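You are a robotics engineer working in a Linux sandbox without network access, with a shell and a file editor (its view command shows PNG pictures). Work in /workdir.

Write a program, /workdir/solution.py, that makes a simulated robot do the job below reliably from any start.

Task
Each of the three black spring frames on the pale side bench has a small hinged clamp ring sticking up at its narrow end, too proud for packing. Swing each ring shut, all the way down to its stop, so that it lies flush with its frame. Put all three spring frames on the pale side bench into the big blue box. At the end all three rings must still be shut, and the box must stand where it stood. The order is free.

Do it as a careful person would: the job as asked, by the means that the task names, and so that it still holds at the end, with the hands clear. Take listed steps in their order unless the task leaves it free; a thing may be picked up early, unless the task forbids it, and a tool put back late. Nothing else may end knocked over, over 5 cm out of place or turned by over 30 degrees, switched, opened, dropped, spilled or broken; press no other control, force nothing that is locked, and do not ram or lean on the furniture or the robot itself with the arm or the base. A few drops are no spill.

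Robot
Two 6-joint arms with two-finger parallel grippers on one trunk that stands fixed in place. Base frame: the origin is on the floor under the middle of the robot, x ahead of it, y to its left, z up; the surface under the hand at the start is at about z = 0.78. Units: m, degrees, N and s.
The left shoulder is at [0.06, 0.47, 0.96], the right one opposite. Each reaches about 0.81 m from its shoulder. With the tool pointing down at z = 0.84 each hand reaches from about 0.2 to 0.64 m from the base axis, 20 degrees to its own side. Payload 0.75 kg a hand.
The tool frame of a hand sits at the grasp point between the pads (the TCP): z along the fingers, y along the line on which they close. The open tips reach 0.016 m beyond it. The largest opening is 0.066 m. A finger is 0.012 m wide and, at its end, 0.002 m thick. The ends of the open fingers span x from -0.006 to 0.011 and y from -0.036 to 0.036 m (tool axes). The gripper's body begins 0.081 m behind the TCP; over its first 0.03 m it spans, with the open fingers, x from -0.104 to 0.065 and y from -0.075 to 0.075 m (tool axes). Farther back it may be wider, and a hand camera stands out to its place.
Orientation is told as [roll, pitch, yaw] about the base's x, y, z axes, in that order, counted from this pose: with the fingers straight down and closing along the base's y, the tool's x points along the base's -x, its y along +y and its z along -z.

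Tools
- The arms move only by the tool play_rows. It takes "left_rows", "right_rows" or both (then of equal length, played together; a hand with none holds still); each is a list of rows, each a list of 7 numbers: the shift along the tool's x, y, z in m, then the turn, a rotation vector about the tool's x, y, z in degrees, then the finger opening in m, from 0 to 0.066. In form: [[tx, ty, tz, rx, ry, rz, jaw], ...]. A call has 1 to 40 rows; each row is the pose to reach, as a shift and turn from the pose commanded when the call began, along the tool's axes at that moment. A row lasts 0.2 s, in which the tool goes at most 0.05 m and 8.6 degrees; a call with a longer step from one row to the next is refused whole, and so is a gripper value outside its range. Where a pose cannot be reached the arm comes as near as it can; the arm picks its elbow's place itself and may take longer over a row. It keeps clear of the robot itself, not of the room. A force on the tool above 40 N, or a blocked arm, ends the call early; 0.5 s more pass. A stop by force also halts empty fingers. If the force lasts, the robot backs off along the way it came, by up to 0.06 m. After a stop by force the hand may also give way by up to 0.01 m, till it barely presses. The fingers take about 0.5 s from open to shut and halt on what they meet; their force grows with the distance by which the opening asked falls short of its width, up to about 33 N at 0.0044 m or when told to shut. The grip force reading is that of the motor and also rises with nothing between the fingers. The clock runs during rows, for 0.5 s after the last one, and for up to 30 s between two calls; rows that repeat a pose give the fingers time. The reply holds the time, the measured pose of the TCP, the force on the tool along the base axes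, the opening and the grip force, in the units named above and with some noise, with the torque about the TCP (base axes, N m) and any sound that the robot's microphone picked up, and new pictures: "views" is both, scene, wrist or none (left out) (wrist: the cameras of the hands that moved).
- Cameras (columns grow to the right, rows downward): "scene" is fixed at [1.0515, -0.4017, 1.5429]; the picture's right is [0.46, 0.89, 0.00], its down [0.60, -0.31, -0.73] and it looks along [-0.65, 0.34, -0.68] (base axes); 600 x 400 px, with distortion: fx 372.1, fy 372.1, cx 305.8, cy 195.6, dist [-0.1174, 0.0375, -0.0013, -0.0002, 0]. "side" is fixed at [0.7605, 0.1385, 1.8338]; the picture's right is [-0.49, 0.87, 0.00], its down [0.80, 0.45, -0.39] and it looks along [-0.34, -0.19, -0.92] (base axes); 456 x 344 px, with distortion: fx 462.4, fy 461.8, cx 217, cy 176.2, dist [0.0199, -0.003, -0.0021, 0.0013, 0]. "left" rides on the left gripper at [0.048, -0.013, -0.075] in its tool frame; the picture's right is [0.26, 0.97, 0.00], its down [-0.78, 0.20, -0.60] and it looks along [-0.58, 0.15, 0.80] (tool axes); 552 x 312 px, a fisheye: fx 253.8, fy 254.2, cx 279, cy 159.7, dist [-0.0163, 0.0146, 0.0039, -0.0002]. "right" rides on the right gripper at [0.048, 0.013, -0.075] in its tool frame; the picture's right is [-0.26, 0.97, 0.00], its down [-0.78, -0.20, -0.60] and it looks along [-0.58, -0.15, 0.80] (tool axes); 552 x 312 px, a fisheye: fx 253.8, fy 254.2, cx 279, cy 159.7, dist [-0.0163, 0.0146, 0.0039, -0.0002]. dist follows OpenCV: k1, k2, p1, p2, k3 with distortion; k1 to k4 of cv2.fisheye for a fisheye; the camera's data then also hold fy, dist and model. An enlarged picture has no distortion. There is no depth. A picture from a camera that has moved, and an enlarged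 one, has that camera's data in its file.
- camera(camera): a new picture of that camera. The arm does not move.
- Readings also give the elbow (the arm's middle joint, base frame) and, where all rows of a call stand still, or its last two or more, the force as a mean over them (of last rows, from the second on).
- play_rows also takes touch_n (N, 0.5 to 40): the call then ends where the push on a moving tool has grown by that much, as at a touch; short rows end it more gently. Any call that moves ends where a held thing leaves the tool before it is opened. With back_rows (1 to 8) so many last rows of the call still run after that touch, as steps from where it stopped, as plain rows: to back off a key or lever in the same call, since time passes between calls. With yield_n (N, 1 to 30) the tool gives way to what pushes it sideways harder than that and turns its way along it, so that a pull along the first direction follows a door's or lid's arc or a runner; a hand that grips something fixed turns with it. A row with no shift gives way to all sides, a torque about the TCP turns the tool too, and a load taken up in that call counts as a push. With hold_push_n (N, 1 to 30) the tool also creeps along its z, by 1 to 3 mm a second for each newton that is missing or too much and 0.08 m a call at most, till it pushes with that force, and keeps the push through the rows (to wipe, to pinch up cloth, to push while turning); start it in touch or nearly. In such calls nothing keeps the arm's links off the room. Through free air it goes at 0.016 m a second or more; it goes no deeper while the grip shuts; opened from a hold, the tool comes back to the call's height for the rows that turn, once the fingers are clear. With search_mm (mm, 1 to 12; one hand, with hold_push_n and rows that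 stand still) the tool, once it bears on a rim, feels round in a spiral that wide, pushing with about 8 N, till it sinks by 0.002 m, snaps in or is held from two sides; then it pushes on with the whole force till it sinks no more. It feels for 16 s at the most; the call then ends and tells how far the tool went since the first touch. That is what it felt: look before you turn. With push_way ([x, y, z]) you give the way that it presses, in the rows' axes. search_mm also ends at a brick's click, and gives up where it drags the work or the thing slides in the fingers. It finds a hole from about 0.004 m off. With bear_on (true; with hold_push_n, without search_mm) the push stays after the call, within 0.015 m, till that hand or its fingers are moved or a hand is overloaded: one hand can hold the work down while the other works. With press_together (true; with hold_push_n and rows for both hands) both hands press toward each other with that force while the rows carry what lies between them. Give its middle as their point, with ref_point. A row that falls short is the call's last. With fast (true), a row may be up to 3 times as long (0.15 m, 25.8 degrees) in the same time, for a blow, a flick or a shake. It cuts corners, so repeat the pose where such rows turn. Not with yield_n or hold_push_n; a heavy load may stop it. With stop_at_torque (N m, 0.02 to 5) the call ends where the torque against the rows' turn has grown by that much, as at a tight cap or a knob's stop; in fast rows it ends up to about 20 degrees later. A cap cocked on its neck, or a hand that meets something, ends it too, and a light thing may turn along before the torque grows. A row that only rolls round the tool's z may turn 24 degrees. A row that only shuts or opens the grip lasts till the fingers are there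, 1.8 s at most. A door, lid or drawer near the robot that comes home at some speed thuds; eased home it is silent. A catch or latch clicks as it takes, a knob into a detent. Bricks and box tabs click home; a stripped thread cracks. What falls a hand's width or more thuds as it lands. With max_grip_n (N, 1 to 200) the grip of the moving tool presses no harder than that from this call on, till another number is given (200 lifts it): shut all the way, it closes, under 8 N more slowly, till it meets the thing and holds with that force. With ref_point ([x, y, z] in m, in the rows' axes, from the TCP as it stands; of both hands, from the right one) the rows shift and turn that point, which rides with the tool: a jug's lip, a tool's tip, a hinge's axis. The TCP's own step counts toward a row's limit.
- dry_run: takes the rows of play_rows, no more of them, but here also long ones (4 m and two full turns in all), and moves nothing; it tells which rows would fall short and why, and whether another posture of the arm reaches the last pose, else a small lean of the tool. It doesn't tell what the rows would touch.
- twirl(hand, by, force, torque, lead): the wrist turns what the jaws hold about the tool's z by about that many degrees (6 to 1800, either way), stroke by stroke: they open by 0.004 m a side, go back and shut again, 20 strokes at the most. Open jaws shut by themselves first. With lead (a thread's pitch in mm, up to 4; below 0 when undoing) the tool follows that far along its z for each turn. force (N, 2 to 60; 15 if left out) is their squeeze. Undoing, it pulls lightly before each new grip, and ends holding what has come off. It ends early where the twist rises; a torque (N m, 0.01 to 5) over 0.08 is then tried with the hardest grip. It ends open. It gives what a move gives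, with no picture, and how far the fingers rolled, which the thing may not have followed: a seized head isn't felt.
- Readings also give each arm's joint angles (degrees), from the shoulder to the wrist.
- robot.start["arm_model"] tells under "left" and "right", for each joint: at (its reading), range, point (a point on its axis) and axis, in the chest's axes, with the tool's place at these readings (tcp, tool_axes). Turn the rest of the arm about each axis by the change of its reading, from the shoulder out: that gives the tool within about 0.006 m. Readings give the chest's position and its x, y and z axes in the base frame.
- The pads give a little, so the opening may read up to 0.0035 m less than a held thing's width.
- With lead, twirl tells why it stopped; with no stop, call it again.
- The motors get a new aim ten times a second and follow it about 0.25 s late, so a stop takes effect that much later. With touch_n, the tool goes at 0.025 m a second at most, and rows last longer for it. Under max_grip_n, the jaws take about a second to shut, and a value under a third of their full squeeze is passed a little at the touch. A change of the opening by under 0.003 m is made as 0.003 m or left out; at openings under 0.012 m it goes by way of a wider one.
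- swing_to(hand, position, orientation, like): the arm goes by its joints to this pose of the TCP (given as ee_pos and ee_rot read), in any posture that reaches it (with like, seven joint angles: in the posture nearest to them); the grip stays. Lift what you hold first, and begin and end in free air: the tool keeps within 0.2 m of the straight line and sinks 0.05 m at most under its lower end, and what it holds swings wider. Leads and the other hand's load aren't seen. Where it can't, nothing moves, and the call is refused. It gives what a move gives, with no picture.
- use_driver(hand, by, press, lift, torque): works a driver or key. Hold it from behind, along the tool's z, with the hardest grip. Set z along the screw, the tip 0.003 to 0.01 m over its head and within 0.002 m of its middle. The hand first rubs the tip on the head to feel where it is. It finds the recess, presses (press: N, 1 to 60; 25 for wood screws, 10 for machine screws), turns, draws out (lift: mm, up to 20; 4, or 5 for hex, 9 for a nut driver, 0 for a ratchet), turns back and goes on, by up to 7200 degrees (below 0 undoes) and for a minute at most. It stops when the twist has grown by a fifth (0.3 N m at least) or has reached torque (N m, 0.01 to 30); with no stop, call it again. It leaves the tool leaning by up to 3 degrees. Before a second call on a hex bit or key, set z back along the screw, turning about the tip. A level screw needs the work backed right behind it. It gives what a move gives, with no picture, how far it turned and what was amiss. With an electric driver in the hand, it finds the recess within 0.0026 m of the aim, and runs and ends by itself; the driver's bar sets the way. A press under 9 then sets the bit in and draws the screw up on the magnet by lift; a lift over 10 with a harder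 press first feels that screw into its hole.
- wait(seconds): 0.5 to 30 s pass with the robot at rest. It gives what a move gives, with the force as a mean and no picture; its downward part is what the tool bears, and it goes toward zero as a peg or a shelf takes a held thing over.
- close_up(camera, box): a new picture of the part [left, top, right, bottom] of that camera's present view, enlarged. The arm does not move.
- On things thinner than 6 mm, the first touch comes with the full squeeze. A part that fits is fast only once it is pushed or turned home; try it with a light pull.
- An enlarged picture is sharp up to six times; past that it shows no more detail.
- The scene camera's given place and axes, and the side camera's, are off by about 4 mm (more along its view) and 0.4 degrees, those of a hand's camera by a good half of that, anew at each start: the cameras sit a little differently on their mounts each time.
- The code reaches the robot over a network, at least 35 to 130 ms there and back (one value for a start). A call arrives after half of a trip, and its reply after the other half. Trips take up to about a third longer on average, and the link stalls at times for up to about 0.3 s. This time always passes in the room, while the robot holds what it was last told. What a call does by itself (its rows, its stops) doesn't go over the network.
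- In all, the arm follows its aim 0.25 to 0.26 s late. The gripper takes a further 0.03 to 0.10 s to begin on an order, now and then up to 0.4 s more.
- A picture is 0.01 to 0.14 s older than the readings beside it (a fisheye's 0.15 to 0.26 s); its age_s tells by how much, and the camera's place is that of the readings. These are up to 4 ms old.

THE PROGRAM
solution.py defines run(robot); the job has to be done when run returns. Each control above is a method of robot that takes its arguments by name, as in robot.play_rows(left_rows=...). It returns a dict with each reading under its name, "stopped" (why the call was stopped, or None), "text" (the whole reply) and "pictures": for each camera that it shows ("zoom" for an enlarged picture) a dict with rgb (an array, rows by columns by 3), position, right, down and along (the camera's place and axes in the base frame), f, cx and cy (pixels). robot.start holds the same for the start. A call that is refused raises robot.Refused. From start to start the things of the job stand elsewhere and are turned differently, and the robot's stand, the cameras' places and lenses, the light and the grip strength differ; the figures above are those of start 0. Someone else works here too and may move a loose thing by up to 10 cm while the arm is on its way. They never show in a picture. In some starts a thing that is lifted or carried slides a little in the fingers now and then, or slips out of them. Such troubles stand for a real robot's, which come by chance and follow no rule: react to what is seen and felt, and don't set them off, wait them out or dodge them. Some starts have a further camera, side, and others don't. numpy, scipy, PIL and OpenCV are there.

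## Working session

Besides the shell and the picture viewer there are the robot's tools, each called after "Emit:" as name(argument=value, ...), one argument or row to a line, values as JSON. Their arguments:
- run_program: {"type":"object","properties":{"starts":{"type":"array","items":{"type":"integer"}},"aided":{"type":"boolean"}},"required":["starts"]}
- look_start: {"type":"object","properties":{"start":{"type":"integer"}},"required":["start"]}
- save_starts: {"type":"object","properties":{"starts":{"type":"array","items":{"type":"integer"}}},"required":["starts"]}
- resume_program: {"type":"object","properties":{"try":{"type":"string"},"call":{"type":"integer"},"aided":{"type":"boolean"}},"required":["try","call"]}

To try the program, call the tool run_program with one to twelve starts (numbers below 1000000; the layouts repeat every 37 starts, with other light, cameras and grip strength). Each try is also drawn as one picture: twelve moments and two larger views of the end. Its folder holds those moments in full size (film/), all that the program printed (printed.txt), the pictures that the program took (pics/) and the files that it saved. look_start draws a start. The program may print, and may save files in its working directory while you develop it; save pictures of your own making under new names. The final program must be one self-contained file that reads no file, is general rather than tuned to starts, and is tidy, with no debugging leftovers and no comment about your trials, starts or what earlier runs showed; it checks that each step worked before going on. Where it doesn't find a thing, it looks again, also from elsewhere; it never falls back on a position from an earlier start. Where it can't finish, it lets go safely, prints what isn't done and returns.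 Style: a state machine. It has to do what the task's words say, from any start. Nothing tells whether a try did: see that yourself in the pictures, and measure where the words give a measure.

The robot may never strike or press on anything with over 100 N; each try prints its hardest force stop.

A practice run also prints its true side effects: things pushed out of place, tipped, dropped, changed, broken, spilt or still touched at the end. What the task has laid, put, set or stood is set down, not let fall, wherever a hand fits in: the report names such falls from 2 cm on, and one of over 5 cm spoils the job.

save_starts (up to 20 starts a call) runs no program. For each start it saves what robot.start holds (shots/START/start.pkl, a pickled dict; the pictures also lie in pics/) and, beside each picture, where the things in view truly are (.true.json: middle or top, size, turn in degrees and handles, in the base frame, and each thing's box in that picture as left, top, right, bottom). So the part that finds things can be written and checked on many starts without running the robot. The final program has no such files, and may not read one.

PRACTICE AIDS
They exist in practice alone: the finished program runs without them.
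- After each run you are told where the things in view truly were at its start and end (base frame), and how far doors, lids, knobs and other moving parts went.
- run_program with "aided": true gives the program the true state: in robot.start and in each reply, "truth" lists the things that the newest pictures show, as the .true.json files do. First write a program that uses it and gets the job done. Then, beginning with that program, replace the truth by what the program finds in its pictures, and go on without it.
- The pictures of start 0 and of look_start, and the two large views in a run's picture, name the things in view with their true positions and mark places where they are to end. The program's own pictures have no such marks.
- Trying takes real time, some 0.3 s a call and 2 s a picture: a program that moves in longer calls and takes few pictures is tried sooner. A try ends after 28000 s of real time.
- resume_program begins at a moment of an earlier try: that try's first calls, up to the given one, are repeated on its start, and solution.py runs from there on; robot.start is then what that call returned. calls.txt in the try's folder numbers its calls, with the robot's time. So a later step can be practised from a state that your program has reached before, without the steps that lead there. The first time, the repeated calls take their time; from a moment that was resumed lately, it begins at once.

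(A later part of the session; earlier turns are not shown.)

```bash
cd /workdir && cat src/h_job.py
```

```text
# ---------------------------------------------------------------- the job

FRAME_COUNT = 3
SHUT_BELOW = 7.0
HELD_WIDTHS = 0.03, 0.06
BENCH_LOW, BENCH_HIGH = np.array([0.2, -0.57]), np.array([0.62, 0.57])


class Setback(Exception):
    """A step did not work; the state machine backs off and chooses anew."""


@dataclass
class Task:
    frame: Frame
    arm: Arm
    stance: np.ndarray              # the tool in the frame's axes
    target: np.ndarray = None       # where the frame is to stand
    into_box: bool = False


class Packer:
    """The state machine. Each state is a method that returns the next one."""

    def __init__(self, robot):
        self.robot, self.rng, self.survey = robot, np.random.default_rng(0), Survey()
        self.arms = [Arm(robot, name, self.survey) for name in ("left", "right")]
        self.box, self.frames, self.ground = None, [], []
        self.task, self.held = None, None

    # -- moving and looking

    def room(self, arm, without=None):
        width = max([0.6] + [abs(y) + 0.09 for _, y in self.ground])
        return Room(arm, self.box.place, [frame for frame in self.frames if frame is not without], width)

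    def rooms(self, without=None):
        return [self.room(arm, without) for arm in self.arms]

    def travel(self, arm, joints):
        """Goes to these joints round all that is known, with the other arm at rest."""
        for other in self.arms:
            if other is not arm and span(other.joints, other.rest) > 0.04:
                self.go(other, other.rest)
        self.go(arm, joints)

    def go(self, arm, joints):
        room = self.room(arm, None if self.held is None else self.task.frame)
        path = find_way(room, arm.joints, joints, self.held)
        if path is None:
            raise Setback("no free way")
        note("  way", arm.name, len(path), "rows, clear", room.clearance(path, self.held).min() / MM)
        if not arm.follow(path, hold=1) or arm.miss(joints) > 0.02:
            raise Setback("the arm was stopped on its way")

    def bring(self, arm, tool):
        joints, ok = arm.linkage.solve(tool)
        if not ok:
            raise Setback("out of reach")
        self.travel(arm, joints)
        arm.settle(joints, 3 * MM)

    def glide(self, arm, tools, step=0.006, tolerance=None):
        """Goes straight through these poses; with a tolerance, works off the rest in free air."""
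        path = arm.line(tools, step)
        if not arm.follow(path, hold=1):
            raise Setback("the hand met something")
        if tolerance:
            arm.settle(path[-1], tolerance)

    def view_of(self, arm, aim, distance, near=None, marks=np.zeros((0, 3))):
        """A picture of a point, from the fitting posture nearest to the given joints; None if there is none."""
        postures = viewpoints(self.room(arm), arm.mount, aim, distance, marks)
        if not len(postures):
            return None
        self.travel(arm, postures[np.argmin(span(arm.joints if near is None else near, postures))])
        return arm.look()

    def inspect(self, arm, frame, distance=0.23, near=None):
        view = self.view_of(arm, apply(frame.place, MIDDLE), distance, near, apply(frame.place, OUTLINE[:, :3]))
        if not view or not self.recognise(view, frame, 0.13):
            raise Setback("the frame is not where it was")

    def recognise(self, view, frame, reach=0.0):
        """Updates a frame from a picture, searching so far round its last place if it isn't there."""
        sightings = [sight_frame(view, frame.place, frame.ring)]
        if reach and not sightings[0].sure:
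            middle = frame.place[:2, 3]
            sightings = sight_frames(view, middle - reach, middle + reach, 2, floor=frame.z)
        for sighting in sightings:
            note("  sight", desc(sighting), "| was", desc(Sighting(frame.place, frame.ring)))
            if sighting.sure and self.frame_at(sighting) in (None, frame) and frame.seen(view, sighting):
                frame.ring = sighting.ring
                view.refresh()
                note("   surprise", self.survey.surprise, self.survey.state[view.index] * ([1] * 6 + [1000] * 3 + [1] * 3))
                return True
        return False

    def frame_at(self, sighting):
        return next((frame for frame in self.frames if gap(frame.place, sighting.place)[0] < 0.05), None)

    def measure_box(self, view):
        sighting = sight_box(view, self.box.place)
        note("  box", desc(sighting), "| was", desc(Sighting(self.box.place, 0)), sighting.spread is not None and np.sqrt(np.diag(sighting.spread)) * np.repeat([1000, 1], 3))
        firm = sighting.support > 0.6 and np.all(np.diag(sighting.spread) < np.repeat([4 * MM, 1.0], 3) ** 2)
        return firm and self.box.seen(view, sighting)

    def measure_hold(self):
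        """Checks that the frame is in the hand, and finds how it sits there."""
        arm, frame = self.task.arm, self.task.frame
        if not HELD_WIDTHS[0] < arm.read("gripper_width") < HELD_WIDTHS[1]:
            raise Setback("nothing in the hand")
        view = arm.look()
        sighting = sight_frame(view, arm.tool @ self.held, frame.ring)
        note("  hold", desc(sighting), change_between(arm.tool @ self.held, sighting.place) * np.repeat([1000, 1], 3), arm.read("gripper_width"))
        if sighting.support > 0.65:
            self.held = inverse(arm.tool) @ sighting.place

    # -- states

    def find_box(self):
        for arm in self.arms:
            arm.swing(arm.rest)
        for camera in ("scene", "side", "left", "right"):
            if camera in self.robot.start["pictures"]:
                view = View(self.robot.camera(camera=camera)["pictures"][camera])
                guess = search_box(view)
                if guess is not None and (sighting := sight_box(view, guess, STANDING_FIT[:6])).support > 0.4:
                    self.box = Thing(self.survey, sighting.place, ROUGH)
                    return self.find_frames
        raise Setback("the box is not in sight")

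    def find_frames(self):
        for x, y in ((0.27, 0.36), (0.27, 0.1)):
            for arm in self.arms:
                if len(self.frames) < FRAME_COUNT:
                    self.travel(arm, arm.linkage.solve(pose((x, arm.side * y, 1.12), turn("z", -15 * arm.side) @ TOOL_DOWN))[0])
                    view = arm.look()
                    low, high = BENCH_LOW.copy(), BENCH_HIGH.copy()
                    low[1], high[1] = max(low[1], arm.side * y - 0.35), min(high[1], arm.side * y + 0.35)
                    for sighting in sight_frames(view, low, high, FRAME_COUNT):
                        note("  found", desc(sighting))
                        frame = self.frame_at(sighting) or Frame(self.survey, sighting.place)
                        if frame.seen(view, sighting) and frame not in self.frames:
                            self.frames.append(frame)
        return self.calibrate

    def calibrate(self):
        """Each hand sees a frame with its wrist turned several ways, and then the box."""
        for arm in self.arms:
            frame = min(self.frames, key=lambda frame: abs(frame.place[1, 3] - 0.25 * arm.side))
            for forearm, wrist in ((30, -110), (0, 0), (-30, 110)):
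                near = np.r_[arm.joints[:3], forearm, arm.joints[4], wrist]
                self.inspect(arm, frame, 0.25, near)
            for distance in (0.55, 0.42):
                view = self.view_of(arm, apply(self.box.place, (0, 0, 0.1)), distance, np.r_[arm.joints[:3], 0, 80, 0])
                if view:
                    self.measure_box(view)
        self.ground = np.vstack([apply(frame.place, OUTLINE[:4, :3]) for frame in self.frames] +
                                [apply(self.box.place, np.c_[CORNERS * BOX_BASE, np.zeros(5)])])[:, :2]
        compare(self)
        return self.choose

    def choose(self):
        waiting = [frame for frame in self.frames if not frame.boxed]
        if not waiting:
            return self.finish
        open_rings = [frame for frame in waiting if not frame.shut]
        self.task = self.plan_ring(open_rings) if open_rings else self.plan_packing(waiting)
        if self.task is None:
            raise Setback("no frame can be reached")
        note("TASK", self.task.arm.name, desc(Sighting(self.task.frame.place, self.task.frame.ring)), "tilt", tilt_of(self.task.stance[:3, :3] @ TOOL_DOWN), None if self.task.target is None else desc(Sighting(self.task.target, 0)), self.task.into_box)
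        return self.approach

    def plan_ring(self, frames):
        ease = np.array([ring_ease(self.rooms(frame), frame.place) for frame in frames])
        distance = [[gap(frame.place, arm.tool)[0] for arm in self.arms] for frame in frames]
        k, hand, stance = where_best(ease - 0.004 * np.array(distance)[..., None])
        note("ring ease", ease.max(axis=2) / MM)
        if ease[k, hand, stance] > ENOUGH / 2:
            return Task(frames[k], self.arms[hand], fingertip(RING_STANCES[stance], RING_HOVER)[0])
        return self.plan_shift(frames, lambda rooms, places: best_of(ring_ease(rooms, places)))

    def plan_packing(self, frames):
        boxed = [frame for frame in self.frames if frame.boxed]
        places, worth = box_places(self.rooms(), self.box.place, boxed, len(frames) - 1, self.rng)
        if worth.max(initial=-1.0) <= LEAST:
            return None
        fitting = worth >= min(worth.max() - 0.1 * abs(worth.max()), 9 * MM)
        ease = np.array([grasp_ease(self.rooms(frame), frame.place) for frame in frames])
        direct = np.where(fitting & (ease[:, None] > ENOUGH), worth + 0.1 * ease[:, None], -1.0)
        note("packing", len(places), worth.max() / MM, direct.max() / MM, fitting.sum(axis=0))
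        if direct.max() > LEAST:
            k, place, hand, hold = where_best(direct)
            return Task(frames[k], self.arms[hand], GRASPS[hold], places[place], True)
        wanted = fitting.any(axis=0)
        return self.plan_shift(frames, lambda rooms, spots: best_of(np.where(wanted, grasp_ease(rooms, spots), -1.0)))

    def plan_shift(self, frames, suitability):
        """A move on the bench that brings one of these frames where the next step suits it."""
        best, task = 0.0, None
        for frame in frames:
            rooms, others = self.rooms(frame), [other for other in self.frames if other is not frame]
            places = bench_places(self.ground, self.box.place, others, frame.place, self.rng)
            suits = suitability(rooms, places)
            places, suits = places[suits > 0], suits[suits > 0]
            ease = np.minimum(grasp_ease(rooms, places), grasp_ease(rooms, frame.place))
            way = np.linalg.norm(places[:, :2, 3] - frame.place[:2, 3], axis=1)
            worth = np.minimum(ease, suits[:, None, None]) / (1 + 2 * way[:, None, None])
            if worth.max(initial=0.0) > best:
                place, hand, hold = where_best(worth)
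                best, task = worth.max(), Task(frame, self.arms[hand], GRASPS[hold], places[place])
        return task

    def approach(self):
        """Sees the frame from near by, and again from just above it."""
        frame, arm = self.task.frame, self.task.arm
        hover = self.task.stance if self.task.target is None else raised(self.task.stance, HOVER)
        planned = frame.place
        self.inspect(arm, frame, near=arm.linkage.solve(frame.place @ hover)[0])
        if gap(planned, frame.place)[0] > 0.012:
            return self.choose
        self.bring(arm, frame.place @ hover)
        if not self.recognise(arm.look(), frame, 0.13):
            raise Setback("the frame is not where it was")
        if gap(planned, frame.place)[0] > 0.015:
            return self.choose
        compare(self)
        return self.shut_ring if self.task.target is None else self.take

    def shut_ring(self):
        """Pushes the ring over with the shut fingertips and presses it down onto its stop."""
        frame, arm, stance = self.task.frame, self.task.arm, self.task.stance[:3, :3]
        arm.grip(0.0)
        push, press = (frame.place @ fingertip(stance, path) for path in (RING_PUSH, RING_PRESS))
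        self.glide(arm, push[:1], 0.008, 2 * MM)
        self.glide(arm, push[1:], 0.007, 2 * MM)
        self.glide(arm, press, 0.004)
        tip = apply(inverse(frame.place) @ arm.tool, (0, 0, 0.016))
        note("  pressed", tip / MM, arm.read("contact_force"))
        self.glide(arm, [raised(press[-1], 0.055)], 0.012)
        arm.grip(OPEN)
        self.survey.loosen(frame.index, ROUGH)
        frame.ring = 0.0
        self.inspect(arm, frame, 0.21)
        frame.shut = frame.ring < SHUT_BELOW
        compare(self)
        return self.choose

    def take(self):
        frame, arm = self.task.frame, self.task.arm
        tool = frame.place @ self.task.stance
        self.glide(arm, [raised(tool, 0.02)], 0.008, 2 * MM)
        self.glide(arm, [tool])
        note("  at grasp", (inverse(frame.place) @ arm.tool)[:3, 3] / MM)
        if gap(arm.tool, tool)[0] > 5 * MM:
            raise Setback("the fingers did not get round the frame")
        arm.grip(0.0)
        self.held = inverse(self.task.stance)
        self.glide(arm, [raised(arm.tool, HOVER)], 0.008)
        self.measure_hold()
        compare(self)
        return self.carry

    def carry(self):
        arm, target = self.task.arm, self.task.target
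        self.bring(arm, raised(target, HOVER) @ inverse(self.held))
        self.measure_hold()
        compare(self)
        return self.set_down

    def set_down(self):
        frame, arm, target = self.task.frame, self.task.arm, self.task.target
        tool = target @ inverse(self.held)
        self.glide(arm, [raised(tool, 0.01)], 0.005, 1.2 * MM)
        self.glide(arm, [raised(tool, -0.003)], 0.003)
        note("  down", change_between(target, arm.tool @ self.held) * np.repeat([1000, 1], 3), arm.read("contact_force"))
        compare(self)
        arm.grip(OPEN)
        self.held = None
        frame.moved_to(target)
        self.glide(arm, [raised(tool, HOVER)], 0.008)
        if not self.recognise(arm.look(), frame):
            note("  NOT SEEN after release")
        if self.task.into_box:
            frame.boxed, frame.bare = True, target[2, 3] < BENCH_Z + STACK
        compare(self)
        return self.choose

    def finish(self):
        for arm in self.arms:
            self.go(arm, arm.rest)
        return None


def run(robot):
    packer = Packer(robot)
    state = packer.find_box
    while state:
        note("STATE", state.__name__, max(arm.reading["t"] for arm in packer.arms))
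        try:
            state = state()
        except Setback as setback:
            print("Setback:", setback)
            return
```

```bash
cd /workdir && cat src/b_vision.py src/c_box.py
```

```text
# ---------------------------------------------------------------- pictures

class View:
    """One picture with its camera."""

    def __init__(self, picture):
        self.rgb = np.asarray(picture["rgb"])
        self.size = np.array(self.rgb.shape[1::-1])
        self.pose = pose(picture["position"], np.c_[picture["right"], picture["down"], picture["along"]])
        self.focal = np.array([picture["f"], picture.get("fy", picture["f"])])
        self.centre = np.array([picture["cx"], picture["cy"]])
        self.fisheye = picture.get("model") == "fisheye"
        self.dist = picture.get("dist", np.zeros(5))

    def project(self, points):
        """Pixels of these points, and the pixels per metre at each."""
        local = (np.atleast_2d(points) - self.pose[:3, 3]) @ self.pose[:3, :3]
        distance = np.linalg.norm(local, axis=1)
        if self.fisheye:
            off_axis = np.hypot(local[:, 0], local[:, 1]) + 1e-12
            angle = np.arctan2(off_axis, local[:, 2])
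            bent = angle * np.polyval([*self.dist[3::-1], 1], np.minimum(angle, 1.6) ** 2)
            flat = local[:, :2] * (bent / off_axis)[:, None]
            scale = self.focal[0] / distance
        else:
            depth = np.maximum(local[:, 2], 1e-3)
            x, y = local[:, 0] / depth, local[:, 1] / depth
            k1, k2, p1, p2, k3 = self.dist
            r2 = np.minimum(x * x + y * y, 2.0)
            gain = 1 + r2 * (k1 + r2 * (k2 + r2 * k3))
            flat = np.c_[x * gain + 2 * p1 * x * y + p2 * (r2 + 2 * x * x),
                         y * gain + p1 * (r2 + 2 * y * y) + 2 * p2 * x * y]
            scale = self.focal[0] * np.sqrt(distance / depth) / depth
        return flat * self.focal + self.centre, scale

    def shows(self, pixels, border=0):
        return np.all((pixels >= border) & (pixels <= self.size - 1 - border), axis=1)

    def sample(self, image, pixels, outside=0.0):
        values = np.full(len(pixels), outside, np.float32)
        seen = self.shows(pixels)
        columns, rows = np.round(pixels[seen]).astype(int).T
        values[seen] = image[rows, columns]
        return values

    @cached_property
    def brightness(self):
        return cv2.GaussianBlur(self.rgb.max(axis=2).astype(np.float32), (0, 0), 0.6)

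    def darkness(self, width):
        """How much darker than its surroundings each thin thing is (0 to 1), and where that tells."""
        width = int(np.clip(width, 7, 121)) | 1
        kernel = cv2.getStructuringElement(cv2.MORPH_ELLIPSE, (width, width))
        ground = cv2.morphologyEx(self.brightness, cv2.MORPH_CLOSE, kernel)
        lit = ground > 0.45 * np.percentile(ground, 85)
        return np.clip((1 - self.brightness / (ground + 1)) / 0.6, 0, 1) * lit, lit

    @cached_property
    def edges(self):
        """Sub-pixel outline points of dark things, with normals toward the bright side."""
        window = np.ones((7, 7), np.uint8)
        high, low = cv2.dilate(self.brightness, window), cv2.erode(self.brightness, window)
        level = self.brightness - (high + low) / 2
        strong = (low < 0.6 * high) & (high - low > 0.2 * np.percentile(self.brightness, 85))
        return crossings(level, strong, self.brightness)

    @cached_property
    def blueness(self):
        """Excess of blue over green with the colour cast taken out, and that as a share of both."""
        _, green, blue = cv2.split(cv2.GaussianBlur(self.rgb.astype(np.float32), (0, 0), 0.8))
        pale = green >= np.percentile(green, 90)
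        green *= np.clip(np.median(blue[pale] / (green[pale] + 1)), 0.8, 1.12)
        return blue - green, (blue - green) / (blue + green + 16)

    @cached_property
    def blue_edges(self):
        """Sub-pixel outline points of blue things, with normals toward the blue side."""
        excess, share = self.blueness
        window = np.ones((7, 7), np.uint8)
        level = excess - (cv2.dilate(excess, window) + cv2.erode(excess, window)) / 2
        return crossings(level, (cv2.dilate(share, window) > 0.11) & (cv2.erode(share, window) < 0.06), excess)


def crossings(level, allowed, image):
    """Where level changes sign, and the direction in which image rises there."""
    slope = np.dstack([cv2.Sobel(image, cv2.CV_32F, 1, 0), cv2.Sobel(image, cv2.CV_32F, 0, 1)])
    points, normals = [], []
    for step, here, there in (((0, 1), level[:-1, :-1], level[1:, :-1]),
                              ((1, 0), level[:-1, :-1], level[:-1, 1:])):
        rows, columns = np.nonzero((here * there < 0) & allowed[:-1, :-1])
        share = here[rows, columns] / (here[rows, columns] - there[rows, columns])
        points.append(np.c_[columns, rows] + share[:, None] * step)
        normals.append(slope[rows, columns] + slope[rows + step[1], columns + step[0]])
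    normals = np.vstack(normals)
    return np.vstack(points), normals / (np.linalg.norm(normals, axis=1, keepdims=True) + 1e-9)


MIDDLE = np.array([0, 0, 0.05])


def nudged(place, change):
    """A thing's pose shifted by change[:3] and turned by change[3:6] about its middle."""
    centre = apply(place, MIDDLE)
    rotation = from_vector(change[3:6])
    return pose(centre + change[:3] - rotation @ centre, rotation) @ place


def change_between(a, b):
    return np.r_[apply(b, MIDDLE) - apply(a, MIDDLE), rotation_vector(b[:3, :3] @ a[:3, :3].T)]


def fitting_step(slopes, error, gate, change, freedom):
    """A robust Gauss-Newton step, and the covariance that the picture leaves of the pose."""
    weighted = slopes / (1 + (2 * error / gate) ** 2)
    firmness = weighted @ slopes.T
    step = np.linalg.solve(firmness / gate ** 2 + np.diag(freedom ** -2.0),
                           weighted @ error / gate ** 2 + change / freedom ** 2)
    vague = np.diag(np.repeat([0.3, 60], 3) ** -2.0)
    return step, np.linalg.inv(firmness[:6, :6] * min(1, 100 / (len(error) + 1)) + vague)


# ---------------------------------------------------------------- finding frames

FREE_FIT = np.array([0.03, 0.03, 0.03, 6, 6, 10, 20])
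STANDING_FIT = np.array([0.03, 0.03, 0.002, 0.3, 0.3, 10, 20])
PROBES = BODY[np.unique(np.round(BODY[:, :3] / 0.008), axis=0, return_index=True)[1], :3]


@dataclass
class Sighting:
    place: np.ndarray
    ring: float
    support: float = 0.0    # share of the visible outline that lies on an edge of the picture
    visible: float = 0.0    # share of the outline that can be seen at all
    spread: np.ndarray = None

    @property
    def xy(self):
        return apply(self.place, PIVOT * (0, 0, 1))[:2]

    @property
    def sure(self):
        return self.support > 0.75 and self.visible > 0.3


def search_frames(view, low, high, count, floor=BENCH_Z):
    """The likeliest poses of standing frames whose middles lie between two corners."""
    pitch, rim, layer = 0.003, 36, 0.008
    xs, ys = (np.arange(a - rim * pitch, b + rim * pitch, pitch) for a, b in zip(low, high))
    grid = np.stack(np.meshgrid(xs, ys, indexing="ij"), axis=-1).reshape(-1, 2)
    nearest = np.clip(view.pose[:2, 3], low, high)
    dark, _ = view.darkness(0.04 * view.project([*nearest, floor + 0.07])[1][0])
    layers = []
    for z in np.arange(0, 0.092, layer):
        pixels, _ = view.project(np.c_[grid, np.full(len(grid), floor + z)])
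        plan = view.sample(dark, pixels).reshape(len(xs), len(ys))
        layers.append(cv2.GaussianBlur(plan, (0, 0), 0.9) - 0.9 * cv2.GaussianBlur(plan, (0, 0), 6))
    shape = np.array([len(xs), len(ys)]) - 2 * rim
    best, best_yaw = np.full(shape, -1.0, np.float32), np.zeros(shape)
    for yaw in range(0, 360, 5):
        cells = np.round(PROBES @ turn("z", yaw).T / (pitch, pitch, layer)).astype(int) + (rim, rim, 0)
        score = np.zeros(shape, np.float32)
        for i, j, k in cells:
            score += layers[k][i:i + shape[0], j:j + shape[1]]
        best_yaw[score > best] = yaw
        best = np.maximum(best, score)
    found = []
    for _ in range(count):
        i, j = np.unravel_index(np.argmax(best), shape)
        if best[i, j] < 0.04 * len(PROBES):
            break
        found.append(upright(xs[i + rim], ys[j + rim], best_yaw[i, j], floor))
        best[max(i - 8, 0):i + 9, max(j - 8, 0):j + 9] = -1
    return found


def nearest_spheres(pixels, radii, points):
    """For each point its distance from the frame's outline and the sphere that forms it there."""
    distance, index = np.full(len(points), np.inf), np.zeros(len(points), int)
    for group in RADIUS_GROUPS:
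        reach, member = cKDTree(pixels[group]).query(points)
        reach -= radii[group[member]]
        closer = reach < distance
        distance[closer], index[closer] = reach[closer], group[member[closer]]
    return distance, index


def silhouette(view, place, ring, part=slice(None)):
    pixels, scale = view.project(apply(place, frame_points(ring)[part]))
    mask = np.zeros(view.rgb.shape[:2], np.uint8)
    seen = view.shows(pixels, -20)
    for (u, v), radius in zip(np.round(pixels[seen] * 16), (scale * RADII[part])[seen] * 16):
        cv2.circle(mask, (int(u), int(v)), int(radius), 1, -1, cv2.LINE_8, 4)
    return mask


def fit_frame(view, place, ring, freedom=FREE_FIT, gates=(8, 8, 6, 6, 5, 4, 4, 3, 3, 2, 2, 1.5, 1.5, 1.2)):
    """Moves the model till its outline lies on the picture's edges."""
    def model(change, index=slice(None)):
        local = frame_points(ring + change[6])[index]
        pixels, scale = view.project(apply(nudged(place, change), local))
        return pixels, scale * RADII[index]

    change, steps = np.zeros(7), np.diag([1e-4] * 3 + [0.05] * 4)
    pixels, _ = model(change)
    per_mm = view.project(apply(place, MIDDLE))[1][0] * MM
    points, normals = view.edges
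    near = cKDTree(pixels[::5]).query(points)[0] < 20 * per_mm
    thin = max(1, near.sum() // 2000)
    points, normals = points[near][::thin], normals[near][::thin]
    if len(points) < 60:
        return Sighting(place, ring)
    for gate in gates:
        gate = max(gate * per_mm, 1.2)
        pixels, radii = model(change)
        error, index = nearest_spheres(pixels, radii, points)
        outward = points - pixels[index]
        facing = np.sum(outward * normals, axis=1) > 0.5 * np.linalg.norm(outward, axis=1)
        used = facing & (np.abs(error) < gate)
        error, index, targets = error[used], index[used], points[used]
        slopes = []
        for step in steps:
            pixels, radii = model(change + step, index)
            slopes.append((np.linalg.norm(targets - pixels, axis=1) - radii - error) / step.sum())
        step, spread = fitting_step(np.array(slopes), error, gate, change, freedom)
        change -= 1.3 * step
    place, ring = nudged(place, change), ring + change[6]
    return Sighting(place, ring, *judge(view, place, ring), spread)


def judge(view, place, ring):
    mask = silhouette(view, place, ring).astype(np.float32)
    soft = cv2.GaussianBlur(mask, (0, 0), 0.7)
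    outline, inward = crossings(soft - 0.5, np.ones(mask.shape, bool), soft)
    pixels, scale = view.project(apply(place, PROBES))
    _, lit = view.darkness(0.04 * scale.mean())
    clear = view.sample(cv2.erode(lit.astype(np.uint8), np.ones((5, 5))), outline) > 0
    points, normals = view.edges
    if clear.sum() < 60 or not len(points):
        return 0.0, 0.0
    distance, index = cKDTree(points).query(outline[clear])
    met = (distance < max(1.3, 0.8 * MM * scale.mean())) & (np.sum(normals[index] * inward[clear], axis=1) < -0.5)
    return met.mean(), clear.mean() * view.shows(pixels).mean()


def ring_angle(view, place):
    """The ring's angle that best explains the dark pixels round the hinge."""
    dark, lit = view.darkness(0.05 * view.project(apply(place, PIVOT))[1][0])
    evidence = (dark - 0.5) * lit * (1 - silhouette(view, place, 0, slice(len(BODY))))
    angles = np.arange(-4, 105, 6.0)
    scores = [np.sum(evidence * silhouette(view, place, angle, slice(len(BODY), None))) for angle in angles]
    return angles[np.argmax(scores)]


def sight_frame(view, guess, ring, freedom=FREE_FIT):
    """Pose and ring angle of a frame that is within a centimetre or so of the guess."""
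    rough = fit_frame(view, guess, ring, freedom)
    if rough.support < 0.4:
        return rough
    return fit_frame(view, rough.place, ring_angle(view, rough.place), freedom, (3, 2, 2, 1.5, 1.5, 1.2, 1, 1))


def sight_frames(view, low, high, count, freedom=FREE_FIT, floor=BENCH_Z):
    """All frames that this picture shows between two corners, the surest first."""
    found = []
    for guess in search_frames(view, low, high, 3 * count + 1, floor):
        if len(found) < count and all(np.linalg.norm(guess[:2, 3] - other.xy) > 0.08 for other in found):
            sighting = sight_frame(view, guess, RING_UP, freedom)
            if sighting.sure:
                found.append(sighting)
    return found



# ---------------------------------------------------------------- finding the box
# Its own axes: x along the long sides, z up from the bench.

BOX_OUTER, BOX_INNER, BOX_BASE = np.array([[0.2, 0.15], [0.185, 0.135], [0.184, 0.134]])
BOX_FLOOR, BOX_LIP, BOX_RIM = 0.007, 0.168, 0.18
CORNERS = np.array([[1, 1], [-1, 1], [-1, -1], [1, -1], [1, 1]])


def box_loop(half, z, corner=0.0):
    """Points along the four level edges at this height, and the direction of the edge at each."""
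    points, ways = [], []
    for a, b in zip(CORNERS * half, CORNERS[1:] * half):
        way = (b - a) / np.linalg.norm(b - a)
        points.append(polyline([a + corner * way, b - corner * way], 0.004))
        ways.append(np.tile(way, (len(points[-1]), 1)))
    points, ways = np.vstack(points), np.vstack(ways)
    return np.c_[points, np.full(len(points), z)], np.c_[ways, np.zeros(len(ways))]


BOX_LOOPS = ((BOX_OUTER, BOX_RIM), (BOX_OUTER, BOX_LIP), (BOX_BASE, 0.0))
BOX_EDGES, BOX_WAYS = map(np.vstack, zip(*(box_loop(half, z, 0.025) for half, z in BOX_LOOPS)))


def search_box(view):
    """The pose in which the box's rim and base cover the most blue."""
    pitch, rim = 0.006, 44
    xs, ys = np.arange(0.15, 1.15, pitch), np.arange(-0.75, 0.75, pitch)
    grid = np.stack(np.meshgrid(xs, ys, indexing="ij"), axis=-1).reshape(-1, 2)
    blue = np.clip(view.blueness[1] / 0.06 - 1, -1, 1)
    best, found = 0.3, None
    plans = [view.sample(blue, view.project(np.c_[grid, np.full(len(grid), BENCH_Z + z)])[0])
             .reshape(len(xs), len(ys)) for z in (BOX_RIM, 0)]
    for yaw in range(0, 180, 3):
        score = 0
        for plan, half in zip(plans, (BOX_OUTER, BOX_BASE)):
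            cells = np.round(box_loop(half - pitch, 0)[0] @ turn("z", yaw).T / pitch).astype(int) + rim
            kernel = np.zeros((2 * rim + 1, 2 * rim + 1), np.float32)
            kernel[cells[:, 0], cells[:, 1]] = 1
            score += cv2.filter2D(plan, -1, kernel / kernel.sum() / 2, borderType=cv2.BORDER_CONSTANT)
        if score.max() > best:
            i, j = np.unravel_index(np.argmax(score), score.shape)
            best, found = score.max(), upright(xs[i], ys[j], yaw)
    return found


def box_outline(view, place):
    """Those of the box's edge points that lie on its outline in this picture, with inward normals."""
    mask = np.zeros(view.rgb.shape[:2], np.uint8)
    for half, z in (*BOX_LOOPS, *((BOX_BASE, z) for z in np.arange(0.004, BOX_LIP, 0.008))):
        pixels, _ = view.project(apply(place, box_loop(half, z)[0]))
        cv2.fillPoly(mask, [np.round(pixels * 16).astype(np.int32)], 1, cv2.LINE_8, 4)
    pixels, _ = view.project(apply(place, BOX_EDGES))
    along = view.project(apply(place, BOX_EDGES + MM * BOX_WAYS))[0] - pixels
    normals = along[:, ::-1] * (1, -1) / np.linalg.norm(along, axis=1, keepdims=True)
    side = view.sample(mask, pixels + 1.6 * normals) - view.sample(mask, pixels - 1.6 * normals)
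    kept = (side != 0) & view.shows(pixels, 4)
    return BOX_EDGES[kept], (normals * side[:, None])[kept]


def sight_box(view, place, freedom=FREE_FIT[:6], gates=(25, 20, 15, 10, 7, 5, 3, 2, 2)):
    """Moves the box's model till its outline lies on the picture's blue edges."""
    points, normals = view.blue_edges
    if len(points) < 100:
        return Sighting(place, 0)
    tree = cKDTree(np.c_[points, 25 * normals])
    change, steps = np.zeros(6), np.diag([1e-4] * 3 + [0.05] * 3)
    for gate in gates:
        model, inward = box_outline(view, nudged(place, change))
        if len(model) < 30:
            return Sighting(place, 0)
        pixels, scale = view.project(apply(nudged(place, change), model))
        gate = max(gate * MM * scale.mean(), 1.2)
        index = tree.query(np.c_[pixels, 25 * inward])[1]
        used = (np.linalg.norm(pixels - points[index], axis=1) < gate + 1) & \
               (np.sum(inward * normals[index], axis=1) > 0.9)
        error = np.sum((pixels - points[index]) * inward, axis=1)
        slopes = np.array([np.sum((view.project(apply(nudged(place, change + step), model))[0] - pixels) * inward,
                                  axis=1) / step.sum() for step in steps])
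        step, spread = fitting_step(slopes[:, used], error[used], gate, change, freedom)
        change -= step
    bare = view.sample(view.blueness[1], pixels + 4 * inward) > 0.06
    hidden = ~bare & (view.sample(view.brightness, pixels + 4 * inward) < 0.45 * np.percentile(view.brightness, 90))
    return Sighting(nudged(place, change), 0, used.sum() / max((~hidden).sum(), 1), (~hidden).sum() / 350, 4 * spread)
```

```bash
cd /workdir && cat src/d_survey.py src/f_room.py src/g_plan.py
```

```text
# ---------------------------------------------------------------- where things truly are

ARM_ERRORS = np.r_[1, 0.8, 0.8, 3, 2, 5, np.full(3, 2.5 * MM), np.full(3, 0.2)]
SIGHT_ERRORS = np.repeat([0.5 * MM, 0.25], 3)
ROUGH, LOST = np.array([0.01, 0.01, 3]), np.array([0.1, 0.1, 60])


class Survey:
    """A Kalman filter over each arm's errors (joint offsets, camera mount) and each thing's x, y, yaw."""

    def __init__(self):
        self.state, self.spread = np.zeros(0), np.zeros((0, 0))

    def enter(self, errors):
        index = len(self.state) + np.arange(len(errors))
        self.state = np.r_[self.state, np.zeros(len(errors))]
        self.spread = np.pad(self.spread, (0, len(errors)))
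        self.loosen(index, errors)
        return index

    def loosen(self, index, errors):
        self.spread[index, index] += errors ** 2

    def weigh(self, index, misfit, noise):
        """Takes in a misfit, a function of these states, unless it is too unlikely."""
        start, prior = self.state[index], self.spread[np.ix_(index, index)]
        steps, guess = np.diag(np.sqrt(np.diag(prior)) / 100), start
        for _ in range(3):
            error = misfit(guess)
            slopes = np.array([(misfit(guess + step) - error) / step.sum() for step in steps]).T
            error -= slopes @ (guess - start)
            weight = np.linalg.inv(slopes @ prior @ slopes.T + noise)
            gain = self.spread[:, index] @ slopes.T @ weight
            guess = start - gain[index] @ error
        self.surprise = error @ weight @ error
        if self.surprise > 30:
            return False
        self.state -= gain @ error
        self.spread -= gain @ slopes @ self.spread[index]
        self.spread = (self.spread + self.spread.T) / 2
        return True


class Thing:
    """Something that stands upright at a known height."""

    def __init__(self, survey, place, errors):
        self.survey, self.index, self.z = survey, survey.enter(errors), BENCH_Z
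        survey.state[self.index] = *place[:2, 3], yaw_of(place)

    @property
    def place(self):
        return upright(*self.survey.state[self.index], self.z)

    def moved_to(self, place):
        self.survey.loosen(self.index, LOST)
        self.survey.state[self.index], self.z = (*place[:2, 3], yaw_of(place)), place[2, 3]

    def seen(self, view, sighting):
        """Takes in a sighting by a hand's camera; tells whether it fits a standing thing."""
        def misfit(state):
            expected = view.pose @ inverse(view.camera_for(state[:-3])) @ upright(*state[-3:], self.z)
            return change_between(expected, sighting.place)

        distance = gap(view.pose, sighting.place)[0]
        noise = sighting.spread + np.diag(SIGHT_ERRORS ** 2) * max(1, distance / 0.25) ** 2
        index = np.r_[view.index, self.index]
        if self.survey.weigh(index, misfit, noise):
            return True
        self.survey.loosen(self.index, LOST)
        return self.survey.weigh(index, misfit, noise)


class Frame(Thing):
    def __init__(self, survey, place):
        super().__init__(survey, place, LOST)
        self.ring, self.shut, self.boxed, self.bare = RING_UP, False, False, False


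class HandView(View):
    """A picture of a hand's camera, placed as the survey has it."""

    def __init__(self, picture, arm):
        super().__init__(picture)
        self.index, self.linkage, self.joints = arm.index, arm.as_read, arm.joints
        self.mount = inverse(self.linkage.tool(self.joints)) @ self.pose
        self.survey = arm.survey
        self.refresh()

    def camera_for(self, errors):
        return self.linkage.tool(self.joints + errors[:6]) @ pose(errors[6:9], from_vector(errors[9:])) @ self.mount

    def refresh(self):
        self.pose = self.camera_for(self.survey.state[self.index])


# ---------------------------------------------------------------- keeping clear

def cuboid_edges(low, high, spacing):
    corners = np.array(list(itertools.product(*zip(low, high))), float)
    edges = [polyline(corners[[i, i | bit]], spacing) for i in range(8) for bit in (1, 2, 4) if not i & bit]
    return np.unique(np.vstack(edges), axis=0)


def hand_shape():
    finger = np.array([[2, 35, 12, 5], [6, 37, 0, 6], [11, 39, -15, 7], [16, 42, -32, 8],
                       [21, 44, -50, 10], [18, 45, -66, 10]]) * MM
    fingers = np.vstack([finger * (x, y, 1, 1) for x in (-1, 1) for y in (-1, 1)])
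    rail = spheres(cuboid_edges((-24, -71, -97), (24, 71, -79), 15), 5)
    housing = spheres(cuboid_edges((-99, -17, -130), (-62, 17, -87), 20), 7)
    others = np.array([[53, -14, -82, 12], [53, 14, -82, 12], [0, 0, -116, 27]]) * MM
    return np.vstack([fingers, rail, housing, others])


def link_shape(start, end, half_width, radius):
    return np.vstack([spheres(polyline([(0, y, start), (0, y, end)], 14), radius) for y in (-half_width, half_width)])


def coarse_frame():
    """A few large spheres: those that make the frame's outline from above, and all."""
    outline = np.vstack([spheres(np.c_[SPRINGS / MM, np.full(4, 35)], 23.5),
                         spheres(polyline([(-29, 14, 74), (29, 14, 74)], 20), 14),
                         spheres([(0, 40, 74), (-25, -30, 66), (25, -30, 66), (-18, -64, 60), (18, -64, 60)], 10)])
    ends = [spheres(np.c_[SPRINGS / MM, np.full(4, z)], radius) for z, radius in ((9, 9), (22, 22), (58, 10))]
    return outline, np.vstack([outline, *ends])


HAND = hand_shape()
OUTLINE, LOAD = coarse_frame()
WRIST = link_shape(10, 62, 13, 17)
FOREARM = np.vstack([link_shape(0, -90, 10, 20), spheres(polyline([(0, 0, -110), (0, 0, -260)], 25), 32)])


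def cuboid_distance(points, low, high):
    beyond = np.maximum(np.subtract(low, points), points - high)
    return np.linalg.norm(np.maximum(beyond, 0), axis=-1) + np.minimum(beyond.max(axis=-1), 0)


def wall_distance(points):
    """From points in the box's own axes to its walls."""
    sideways = np.maximum(cuboid_distance(points[..., :2], -BOX_OUTER, BOX_OUTER),
                          np.min(BOX_INNER - np.abs(points[..., :2]), axis=-1))
    over = points[..., 2] - BOX_RIM
    return np.hypot(np.maximum(sideways, 0), np.maximum(over, 0)) + np.minimum(np.maximum(sideways, over), 0)


FIELD_CELL, FIELD_LOW, FIELD_HIGH = 0.004, np.array([-0.14, -0.14, -0.06]), np.array([0.14, 0.14, 0.16])
SLAB = (-0.3, -0.61, 0.7), (0.185, 0.61, 0.838)
POST = (-0.3, -0.08, 0.7), (0.08, 0.08, 1.9)
FAR = 0.2


def frame_field():
    axes = (np.arange(a, b + FIELD_CELL / 2, FIELD_CELL) for a, b in zip(FIELD_LOW, FIELD_HIGH))
    grid = np.stack(np.meshgrid(*axes, indexing="ij"), axis=-1)
    field = np.full(grid.shape[:3], FAR)
    for *centre, radius in LOAD:
        field = np.minimum(field, np.linalg.norm(grid - centre, axis=-1) - radius)
    return field


FIELD = frame_field()
FOOTPRINT = FIELD.min(axis=2)


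def look_up(field, points):
    """Distances from a frame for points in its axes, in space or (with FOOTPRINT) seen from above."""
    cells = (points - FIELD_LOW)[..., :field.ndim] / FIELD_CELL
    near = np.all((cells > 0) & (cells < np.subtract(field.shape, 1)), axis=-1)
    distance = np.full(near.shape, FAR)
    distance[near] = map_coordinates(field, cells[near].T, order=1)
    return distance


def spacing(place, others):
    """The gaps, seen from above, between a frame and each of an array of others."""
    return np.min(look_up(FOOTPRINT, apply(inverse(place) @ others, OUTLINE[:, :3])) - OUTLINE[:, 3], axis=-1)


class Room:
    """What one arm has to keep clear of."""

    def __init__(self, arm, box, frames, width):
        self.linkage, self.side, self.width = arm.linkage, arm.side, width
        self.to_box = inverse(box)
        self.to_frames = [inverse(frame.place) for frame in frames]
        self.rings = [apply(frame.place, (0, 0.016, 0.095)) for frame in frames if not frame.shut]

    def distance(self, points):
        in_box = apply(self.to_box, points)
        x, y, z = np.moveaxis(points, -1, 0)
        beside_box = cuboid_distance(in_box[..., :2], -BOX_OUTER, BOX_OUTER)
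        unexplored = np.maximum(np.maximum(0.58 - x, 0.1 - beside_box), z - 1.02)
        other_arm = np.maximum(self.side * y + 0.37, 1.1 - z)
        near = [wall_distance(in_box), cuboid_distance(points, *SLAB), cuboid_distance(points, *POST),
                self.width - np.abs(y), unexplored, other_arm]
        near += [look_up(FIELD, apply(to_frame, points)) for to_frame in self.to_frames]
        near += [np.linalg.norm(points - ring, axis=-1) - 0.018 for ring in self.rings]
        return np.min(near, axis=0)

    def spheres(self, joints, held=None):
        links, shapes = list(self.linkage.chain(joints)), [FOREARM, WRIST, HAND]
        if held is not None:
            links.append(links[-1] @ held)
            shapes.append(LOAD)
        points = [apply(link, shape[:, :3]) for link, shape in zip(links, shapes)]
        return np.concatenate(points, axis=-2), np.vstack(shapes)[:, 3]

    def clearance(self, joints, held=None, floor=BENCH_Z):
        points, radii = self.spheres(joints, held)
        return np.min(np.minimum(self.distance(points), points[..., 2] - floor) - radii, axis=-1)

    def ease(self, tools):
        """For each pose of the tool the margin that is left, of room and of reach; below 0 if none."""
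        joints, ok = self.linkage.solve(tools)
        ease = np.full(ok.shape, -1.0)
        slack = np.minimum(joints - JOINT_LOW, JOINT_HIGH - joints)[ok].min(axis=-1)
        ease[ok] = np.minimum(self.clearance(joints[ok]), (5 + 1.5 * slack) * MM)
        return ease


# ---------------------------------------------------------------- finding a way

JOINT_LEVERS = np.array([8, 8, 6, 3, 3, 1.7]) * MM


def span(a, b):
    """About how far the hand moves between two sets of joints."""
    return np.linalg.norm((b - a) * JOINT_LEVERS, axis=-1)


def resampled(path, step):
    gone = np.cumsum(np.r_[0, span(path[:-1], path[1:]) + 1e-9])
    marks = np.linspace(0, gone[-1], int(gone[-1] / step) + 3)
    return np.transpose([np.interp(marks, gone, column) for column in path.T])


def relax(room, path, held):
    """One step that shortens a path while pushing it off obstacles and keeping the load level."""
    gone = np.cumsum(np.r_[0, span(path[:-1], path[1:])])
    floor = BENCH_Z + np.minimum(0.6 * np.minimum(gone, gone[-1] - gone), 0.1 if held is None else 0)
    variants = path + np.vstack([np.zeros(6), 0.05 * np.eye(6)])[:, None]
    points, radii = room.spheres(variants, held)
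    nearest = np.argsort(np.minimum(room.distance(points[0]), points[0, ..., 2] - floor[:, None]) - radii)[:, :10]
    points = np.take_along_axis(points, nearest[None, ..., None], axis=2)
    gaps = np.minimum(room.distance(points), points[..., 2] - floor[:, None]) - radii[nearest]
    strains = [0.006 * np.exp((0.015 - np.maximum(gaps, 0)) / 0.009) * (1 - np.minimum(gaps, 0) / 0.009),
               0.01 * np.maximum(np.maximum(JOINT_LOW + 3 - variants, variants - JOINT_HIGH + 2), 0)]
    if held is not None:
        strains.append(0.08 * (room.linkage.tool(variants) @ held)[..., :2, 2])
    strains = np.concatenate(strains, axis=-1)
    slopes = np.moveaxis(strains[1:] - strains[0], 0, 1) / 0.05
    inner = len(path) - 2
    tension = np.kron(2.05 * np.eye(inner) - np.eye(inner, k=1) - np.eye(inner, k=-1), np.diag(JOINT_LEVERS ** 2))
    firmness = tension + block_diag(*(slopes @ np.swapaxes(slopes, 1, 2))[1:-1])
    pull = (slopes @ strains[0, ..., None])[1:-1, :, 0] - np.diff(path, 2, axis=0) * JOINT_LEVERS ** 2
    step = np.linalg.solve(firmness, pull.ravel()).reshape(-1, 6)
    step /= np.maximum(span(0, step) / 0.012, 1)[:, None]
    return resampled(path - np.pad(step, ((1, 1), (0, 0))), 0.014)


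def find_way(room, start, goal, held):
    """Joints row by row along a roomy path, slower where it is tight; None if there is no path."""
    ends = np.array([start, goal])
    least = min(2 * MM, room.clearance(ends, held).min() - 2 * MM)
    lowest = room.spheres(ends, held)[0][..., 2].min(axis=1) - BENCH_Z
    drafts = []
    for level in (0.03, 0.07, 0.12, 0.17, 0.22, 0.28):
        out, back = (room.linkage.solve(pose(np.linspace((0, 0, 0), (0, 0, max(level - low, 0)), 5)) @ tool)[0]
                     for tool, low in zip(room.linkage.tool(ends), lowest))
        corners = np.vstack([start, np.clip(np.vstack([out[1:], back[:0:-1]]), JOINT_LOW, JOINT_HIGH), goal])
        draft = resampled(corners, 0.014)
        drafts.append((np.maximum(least - room.clearance(draft, held), 0).sum() + 0.02 * level, draft))
    for _, path in sorted(drafts, key=lambda entry: entry[0])[:3]:
        for _ in range(25):
            path = relax(room, path, held)
        path = resampled(path, 0.003)
        clearance = room.clearance(path, held)
        if clearance.min() > least:
            return paced(path, np.clip(0.8 * clearance, 0.005, 0.04 if held is None else 0.028))
    return None


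def paced(path, steps):
    gone = np.cumsum(np.r_[0, span(path[:-1], path[1:])])
    steps = np.minimum(steps, 0.008 + 0.5 * np.minimum(gone, gone[-1] - gone))
    rows = np.cumsum(np.diff(gone, prepend=0) / steps)
    return path[np.searchsorted(rows, np.linspace(0, rows[-1], int(rows[-1]) + 2)[1:])]


# ---------------------------------------------------------------- choosing places and grasps

HOVER = 0.03
STACK = 0.067
LEAST, ENOUGH, PLENTY = -3 * MM, 6 * MM, 12 * MM


def leaning(tilt, facing):
    """The tool's axes in a frame's: closing along the hinge, leaning toward the wide end by tilt."""
    return turn("x", tilt) @ turn("z", 90 * facing) @ TOOL_DOWN


def grasp(tilt, facing=1):
    """The tool in a frame's axes, across both rails."""
    return pose((0, min(-21, -21 + 0.4 * tilt) * MM, 70 * MM), leaning(tilt, facing))


GRASPS = np.array([grasp(tilt) for tilt in (0, 12, 22, 30, 36, 41, 46, 50, -15)] + [grasp(0, -1), grasp(-15, -1)])
RING_STANCES = [leaning(tilt, facing) for tilt in (0, 12, -12, 24) for facing in (1, -1)]
RING_HOVER = [(-14, 132)]
RING_PUSH = [(-14, 102), (30, 102), (24, 122), (38, 120)]
RING_PRESS = [(38, 106), (43, 98), (47, 90), (49, 82), (49, 74)]


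def fingertip(stance, path):
    """Tool poses, in a frame's axes, that put the shut fingertips at these (y, z) in millimetres."""
    return np.array([pose(np.array([0, y, z]) * MM - 0.016 * stance[:, 2], stance) for y, z in path])


def grasp_ease(rooms, places, grasps=GRASPS):
    """Margins, by place, arm and grasp, for coming down to a frame from the hover."""
    tools, eases = places[..., None, :, :] @ grasps, []
    for room in rooms:
        ease = room.ease(tools)
        free = ease > LEAST
        ease[free] = np.minimum(ease[free], room.ease(raised(tools[free], HOVER)))
        eases.append(np.minimum(ease, PLENTY))
    return np.stack(eases, axis=-2)


def ring_ease(rooms, places):
    """Margins, by place, arm and stance, for shutting a ring; upright stances are favoured."""
    key_points = [RING_HOVER[0], RING_PUSH[0], RING_PRESS[-1]]
    tools = places[..., None, None, :, :] @ np.array([fingertip(stance, key_points) for stance in RING_STANCES])
    ease = np.stack([room.ease(tools).min(axis=-1) for room in rooms], axis=-2)
    return np.minimum(ease, PLENTY - 0.5 * MM * np.arange(len(RING_STANCES)))


def best_of(ease):
    return ease.max(axis=(-2, -1))


def where_best(values):
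    return np.unravel_index(np.argmax(values), values.shape)


def floor_places(rooms, box, boxed, grasps, rng):
    """Free poses on the box's floor, with their margins by place, arm and grasp."""
    x, y, yaw = np.meshgrid(np.arange(-126, 127, 6) * MM, np.arange(-54, 55, 6) * MM, np.arange(0, 360, 10))
    places = rng.permutation(upright(x.ravel(), y.ravel(), yaw.ravel(), BOX_FLOOR))
    gaps = np.min(BOX_INNER - np.abs(apply(places, OUTLINE[:4, :3])[..., :2]), axis=(1, 2)) - OUTLINE[0, 3]
    places, gaps = box @ places[gaps > 0], gaps[gaps > 0]
    for frame in boxed:
        gaps = np.minimum(gaps, spacing(frame.place, places))
    places, gaps = places[gaps > LEAST], gaps[gaps > LEAST]
    ease = np.full((len(places), len(rooms), len(grasps)), -1.0)
    for first in range(0, len(places), 300):
        part = slice(first, first + 300)
        ease[part] = np.minimum(grasp_ease(rooms, places[part], grasps), gaps[part, None, None])
        if np.sum(best_of(ease) > ENOUGH) > 700:
            break
    kept = np.argsort(-best_of(ease))[:min(1600, np.sum(best_of(ease) > LEAST))]
    return places[kept], ease[kept]


def room_for_two_more(places, ease, stack_ease):
    """For each place the best margin left for a second frame on the floor and a third on either."""
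    margins, best = np.zeros(len(places)), best_of(ease)
    tools = places @ GRASPS[ease.max(axis=1).argmax(axis=1)]
    for k, place in enumerate(places):
        others = np.flatnonzero(np.linalg.norm(places[:, :2, 3] - place[:2, 3], axis=1) > 0.11)
        margin = np.min([best[others], spacing(place, places[others]),
                         np.maximum(stack_ease[others], stack_ease[k])], axis=0)
        top = np.argsort(-margin)[:8]
        hand = look_up(FIELD, apply(inverse(place) @ tools[others[top]], HAND[:, :3])) - HAND[:, 3]
        margins[k] = np.minimum(margin[top], hand.min(axis=1)).max(initial=-1.0)
    return margins


def box_places(rooms, box, boxed, later, rng, grasps=GRASPS):
    """Places in the box and their worth, by place, arm and grasp, with so many frames to come later.
    The arms' reach allows two frames on the floor; a third may have to stand on one, feet on caps."""
    places, ease = floor_places(rooms, box, boxed, grasps, rng)
    stacks = raised(np.reshape([frame.place for frame in boxed if frame.bare], (-1, 4, 4)), STACK)
    stack_ease = grasp_ease(rooms, stacks, grasps)
    if not later or not len(places):
        return np.concatenate([places, stacks]), np.concatenate([ease, np.minimum(stack_ease, 0.3 * stack_ease)])
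    outlook = np.maximum(best_of(grasp_ease(rooms, raised(places, STACK))), stack_ease.max(initial=-1.0))
    if later > 1:
        outlook = room_for_two_more(places, ease, outlook)
    return places, 0.9 * np.minimum(ease, np.maximum(outlook, LEAST)[:, None, None]) + 0.1 * ease


def bench_places(ground, box, others, near, rng, count=250):
    """Free poses with all feet on ground that is known to be bench, the nearer the likelier."""
    hull = ConvexHull(ground).equations
    x, y, yaw = rng.uniform((0.24, -0.5, 0), (0.52, 0.5, 360), (12000, 3)).T
    places = upright(x, y, yaw)
    springs = apply(places, OUTLINE[:4, :3])
    inside = np.max(springs[..., :2] @ hull[:, :2].T + hull[:, 2], axis=(1, 2)) < 0.003
    gaps = cuboid_distance(apply(inverse(box), springs)[..., :2], -BOX_OUTER, BOX_OUTER).min(axis=1) - OUTLINE[0, 3]
    for frame in others:
        gaps = np.minimum(gaps, spacing(frame.place, places))
    places = places[inside & (gaps > PLENTY)]
    distance = np.linalg.norm(places[:, :2, 3] - near[:2, 3], axis=1)
    return places[np.argsort((distance + 0.05) * rng.uniform(size=len(places)))[:count]]


def viewpoints(room, mount, aim, distance, marks):
    """Postures from which the hand's camera sees a point over the fingers, and the box hides fewest marks."""
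    ray = mount[:3, :3] @ (0, -0.31, 0.95)
    yaw, lean, heading = np.radians([*itertools.product(range(0, 360, 15), (8, 25, 42), range(0, 360, 45))]).T
    axes = about(2, heading) @ about(1, lean) @ about(2, yaw - heading) @ TOOL_DOWN
    axes = axes[(axes @ ray)[:, 2] < (-0.72 if distance < 0.35 else -0.55)]
    cameras = aim - distance * axes @ ray
    joints, ok = room.linkage.solve(pose(cameras - axes @ mount[:3, 3], axes))
    joints, cameras = joints[ok], cameras[ok]
    sight_lines = np.linspace(marks, cameras[:, None], 30)
    hidden = np.any(wall_distance(apply(room.to_box, sight_lines)) < 0.003, axis=0).sum(axis=-1)
    roomy = room.clearance(joints) > 0.03
    return joints[roomy & (hidden <= hidden[roomy].min(initial=len(marks)))]
```

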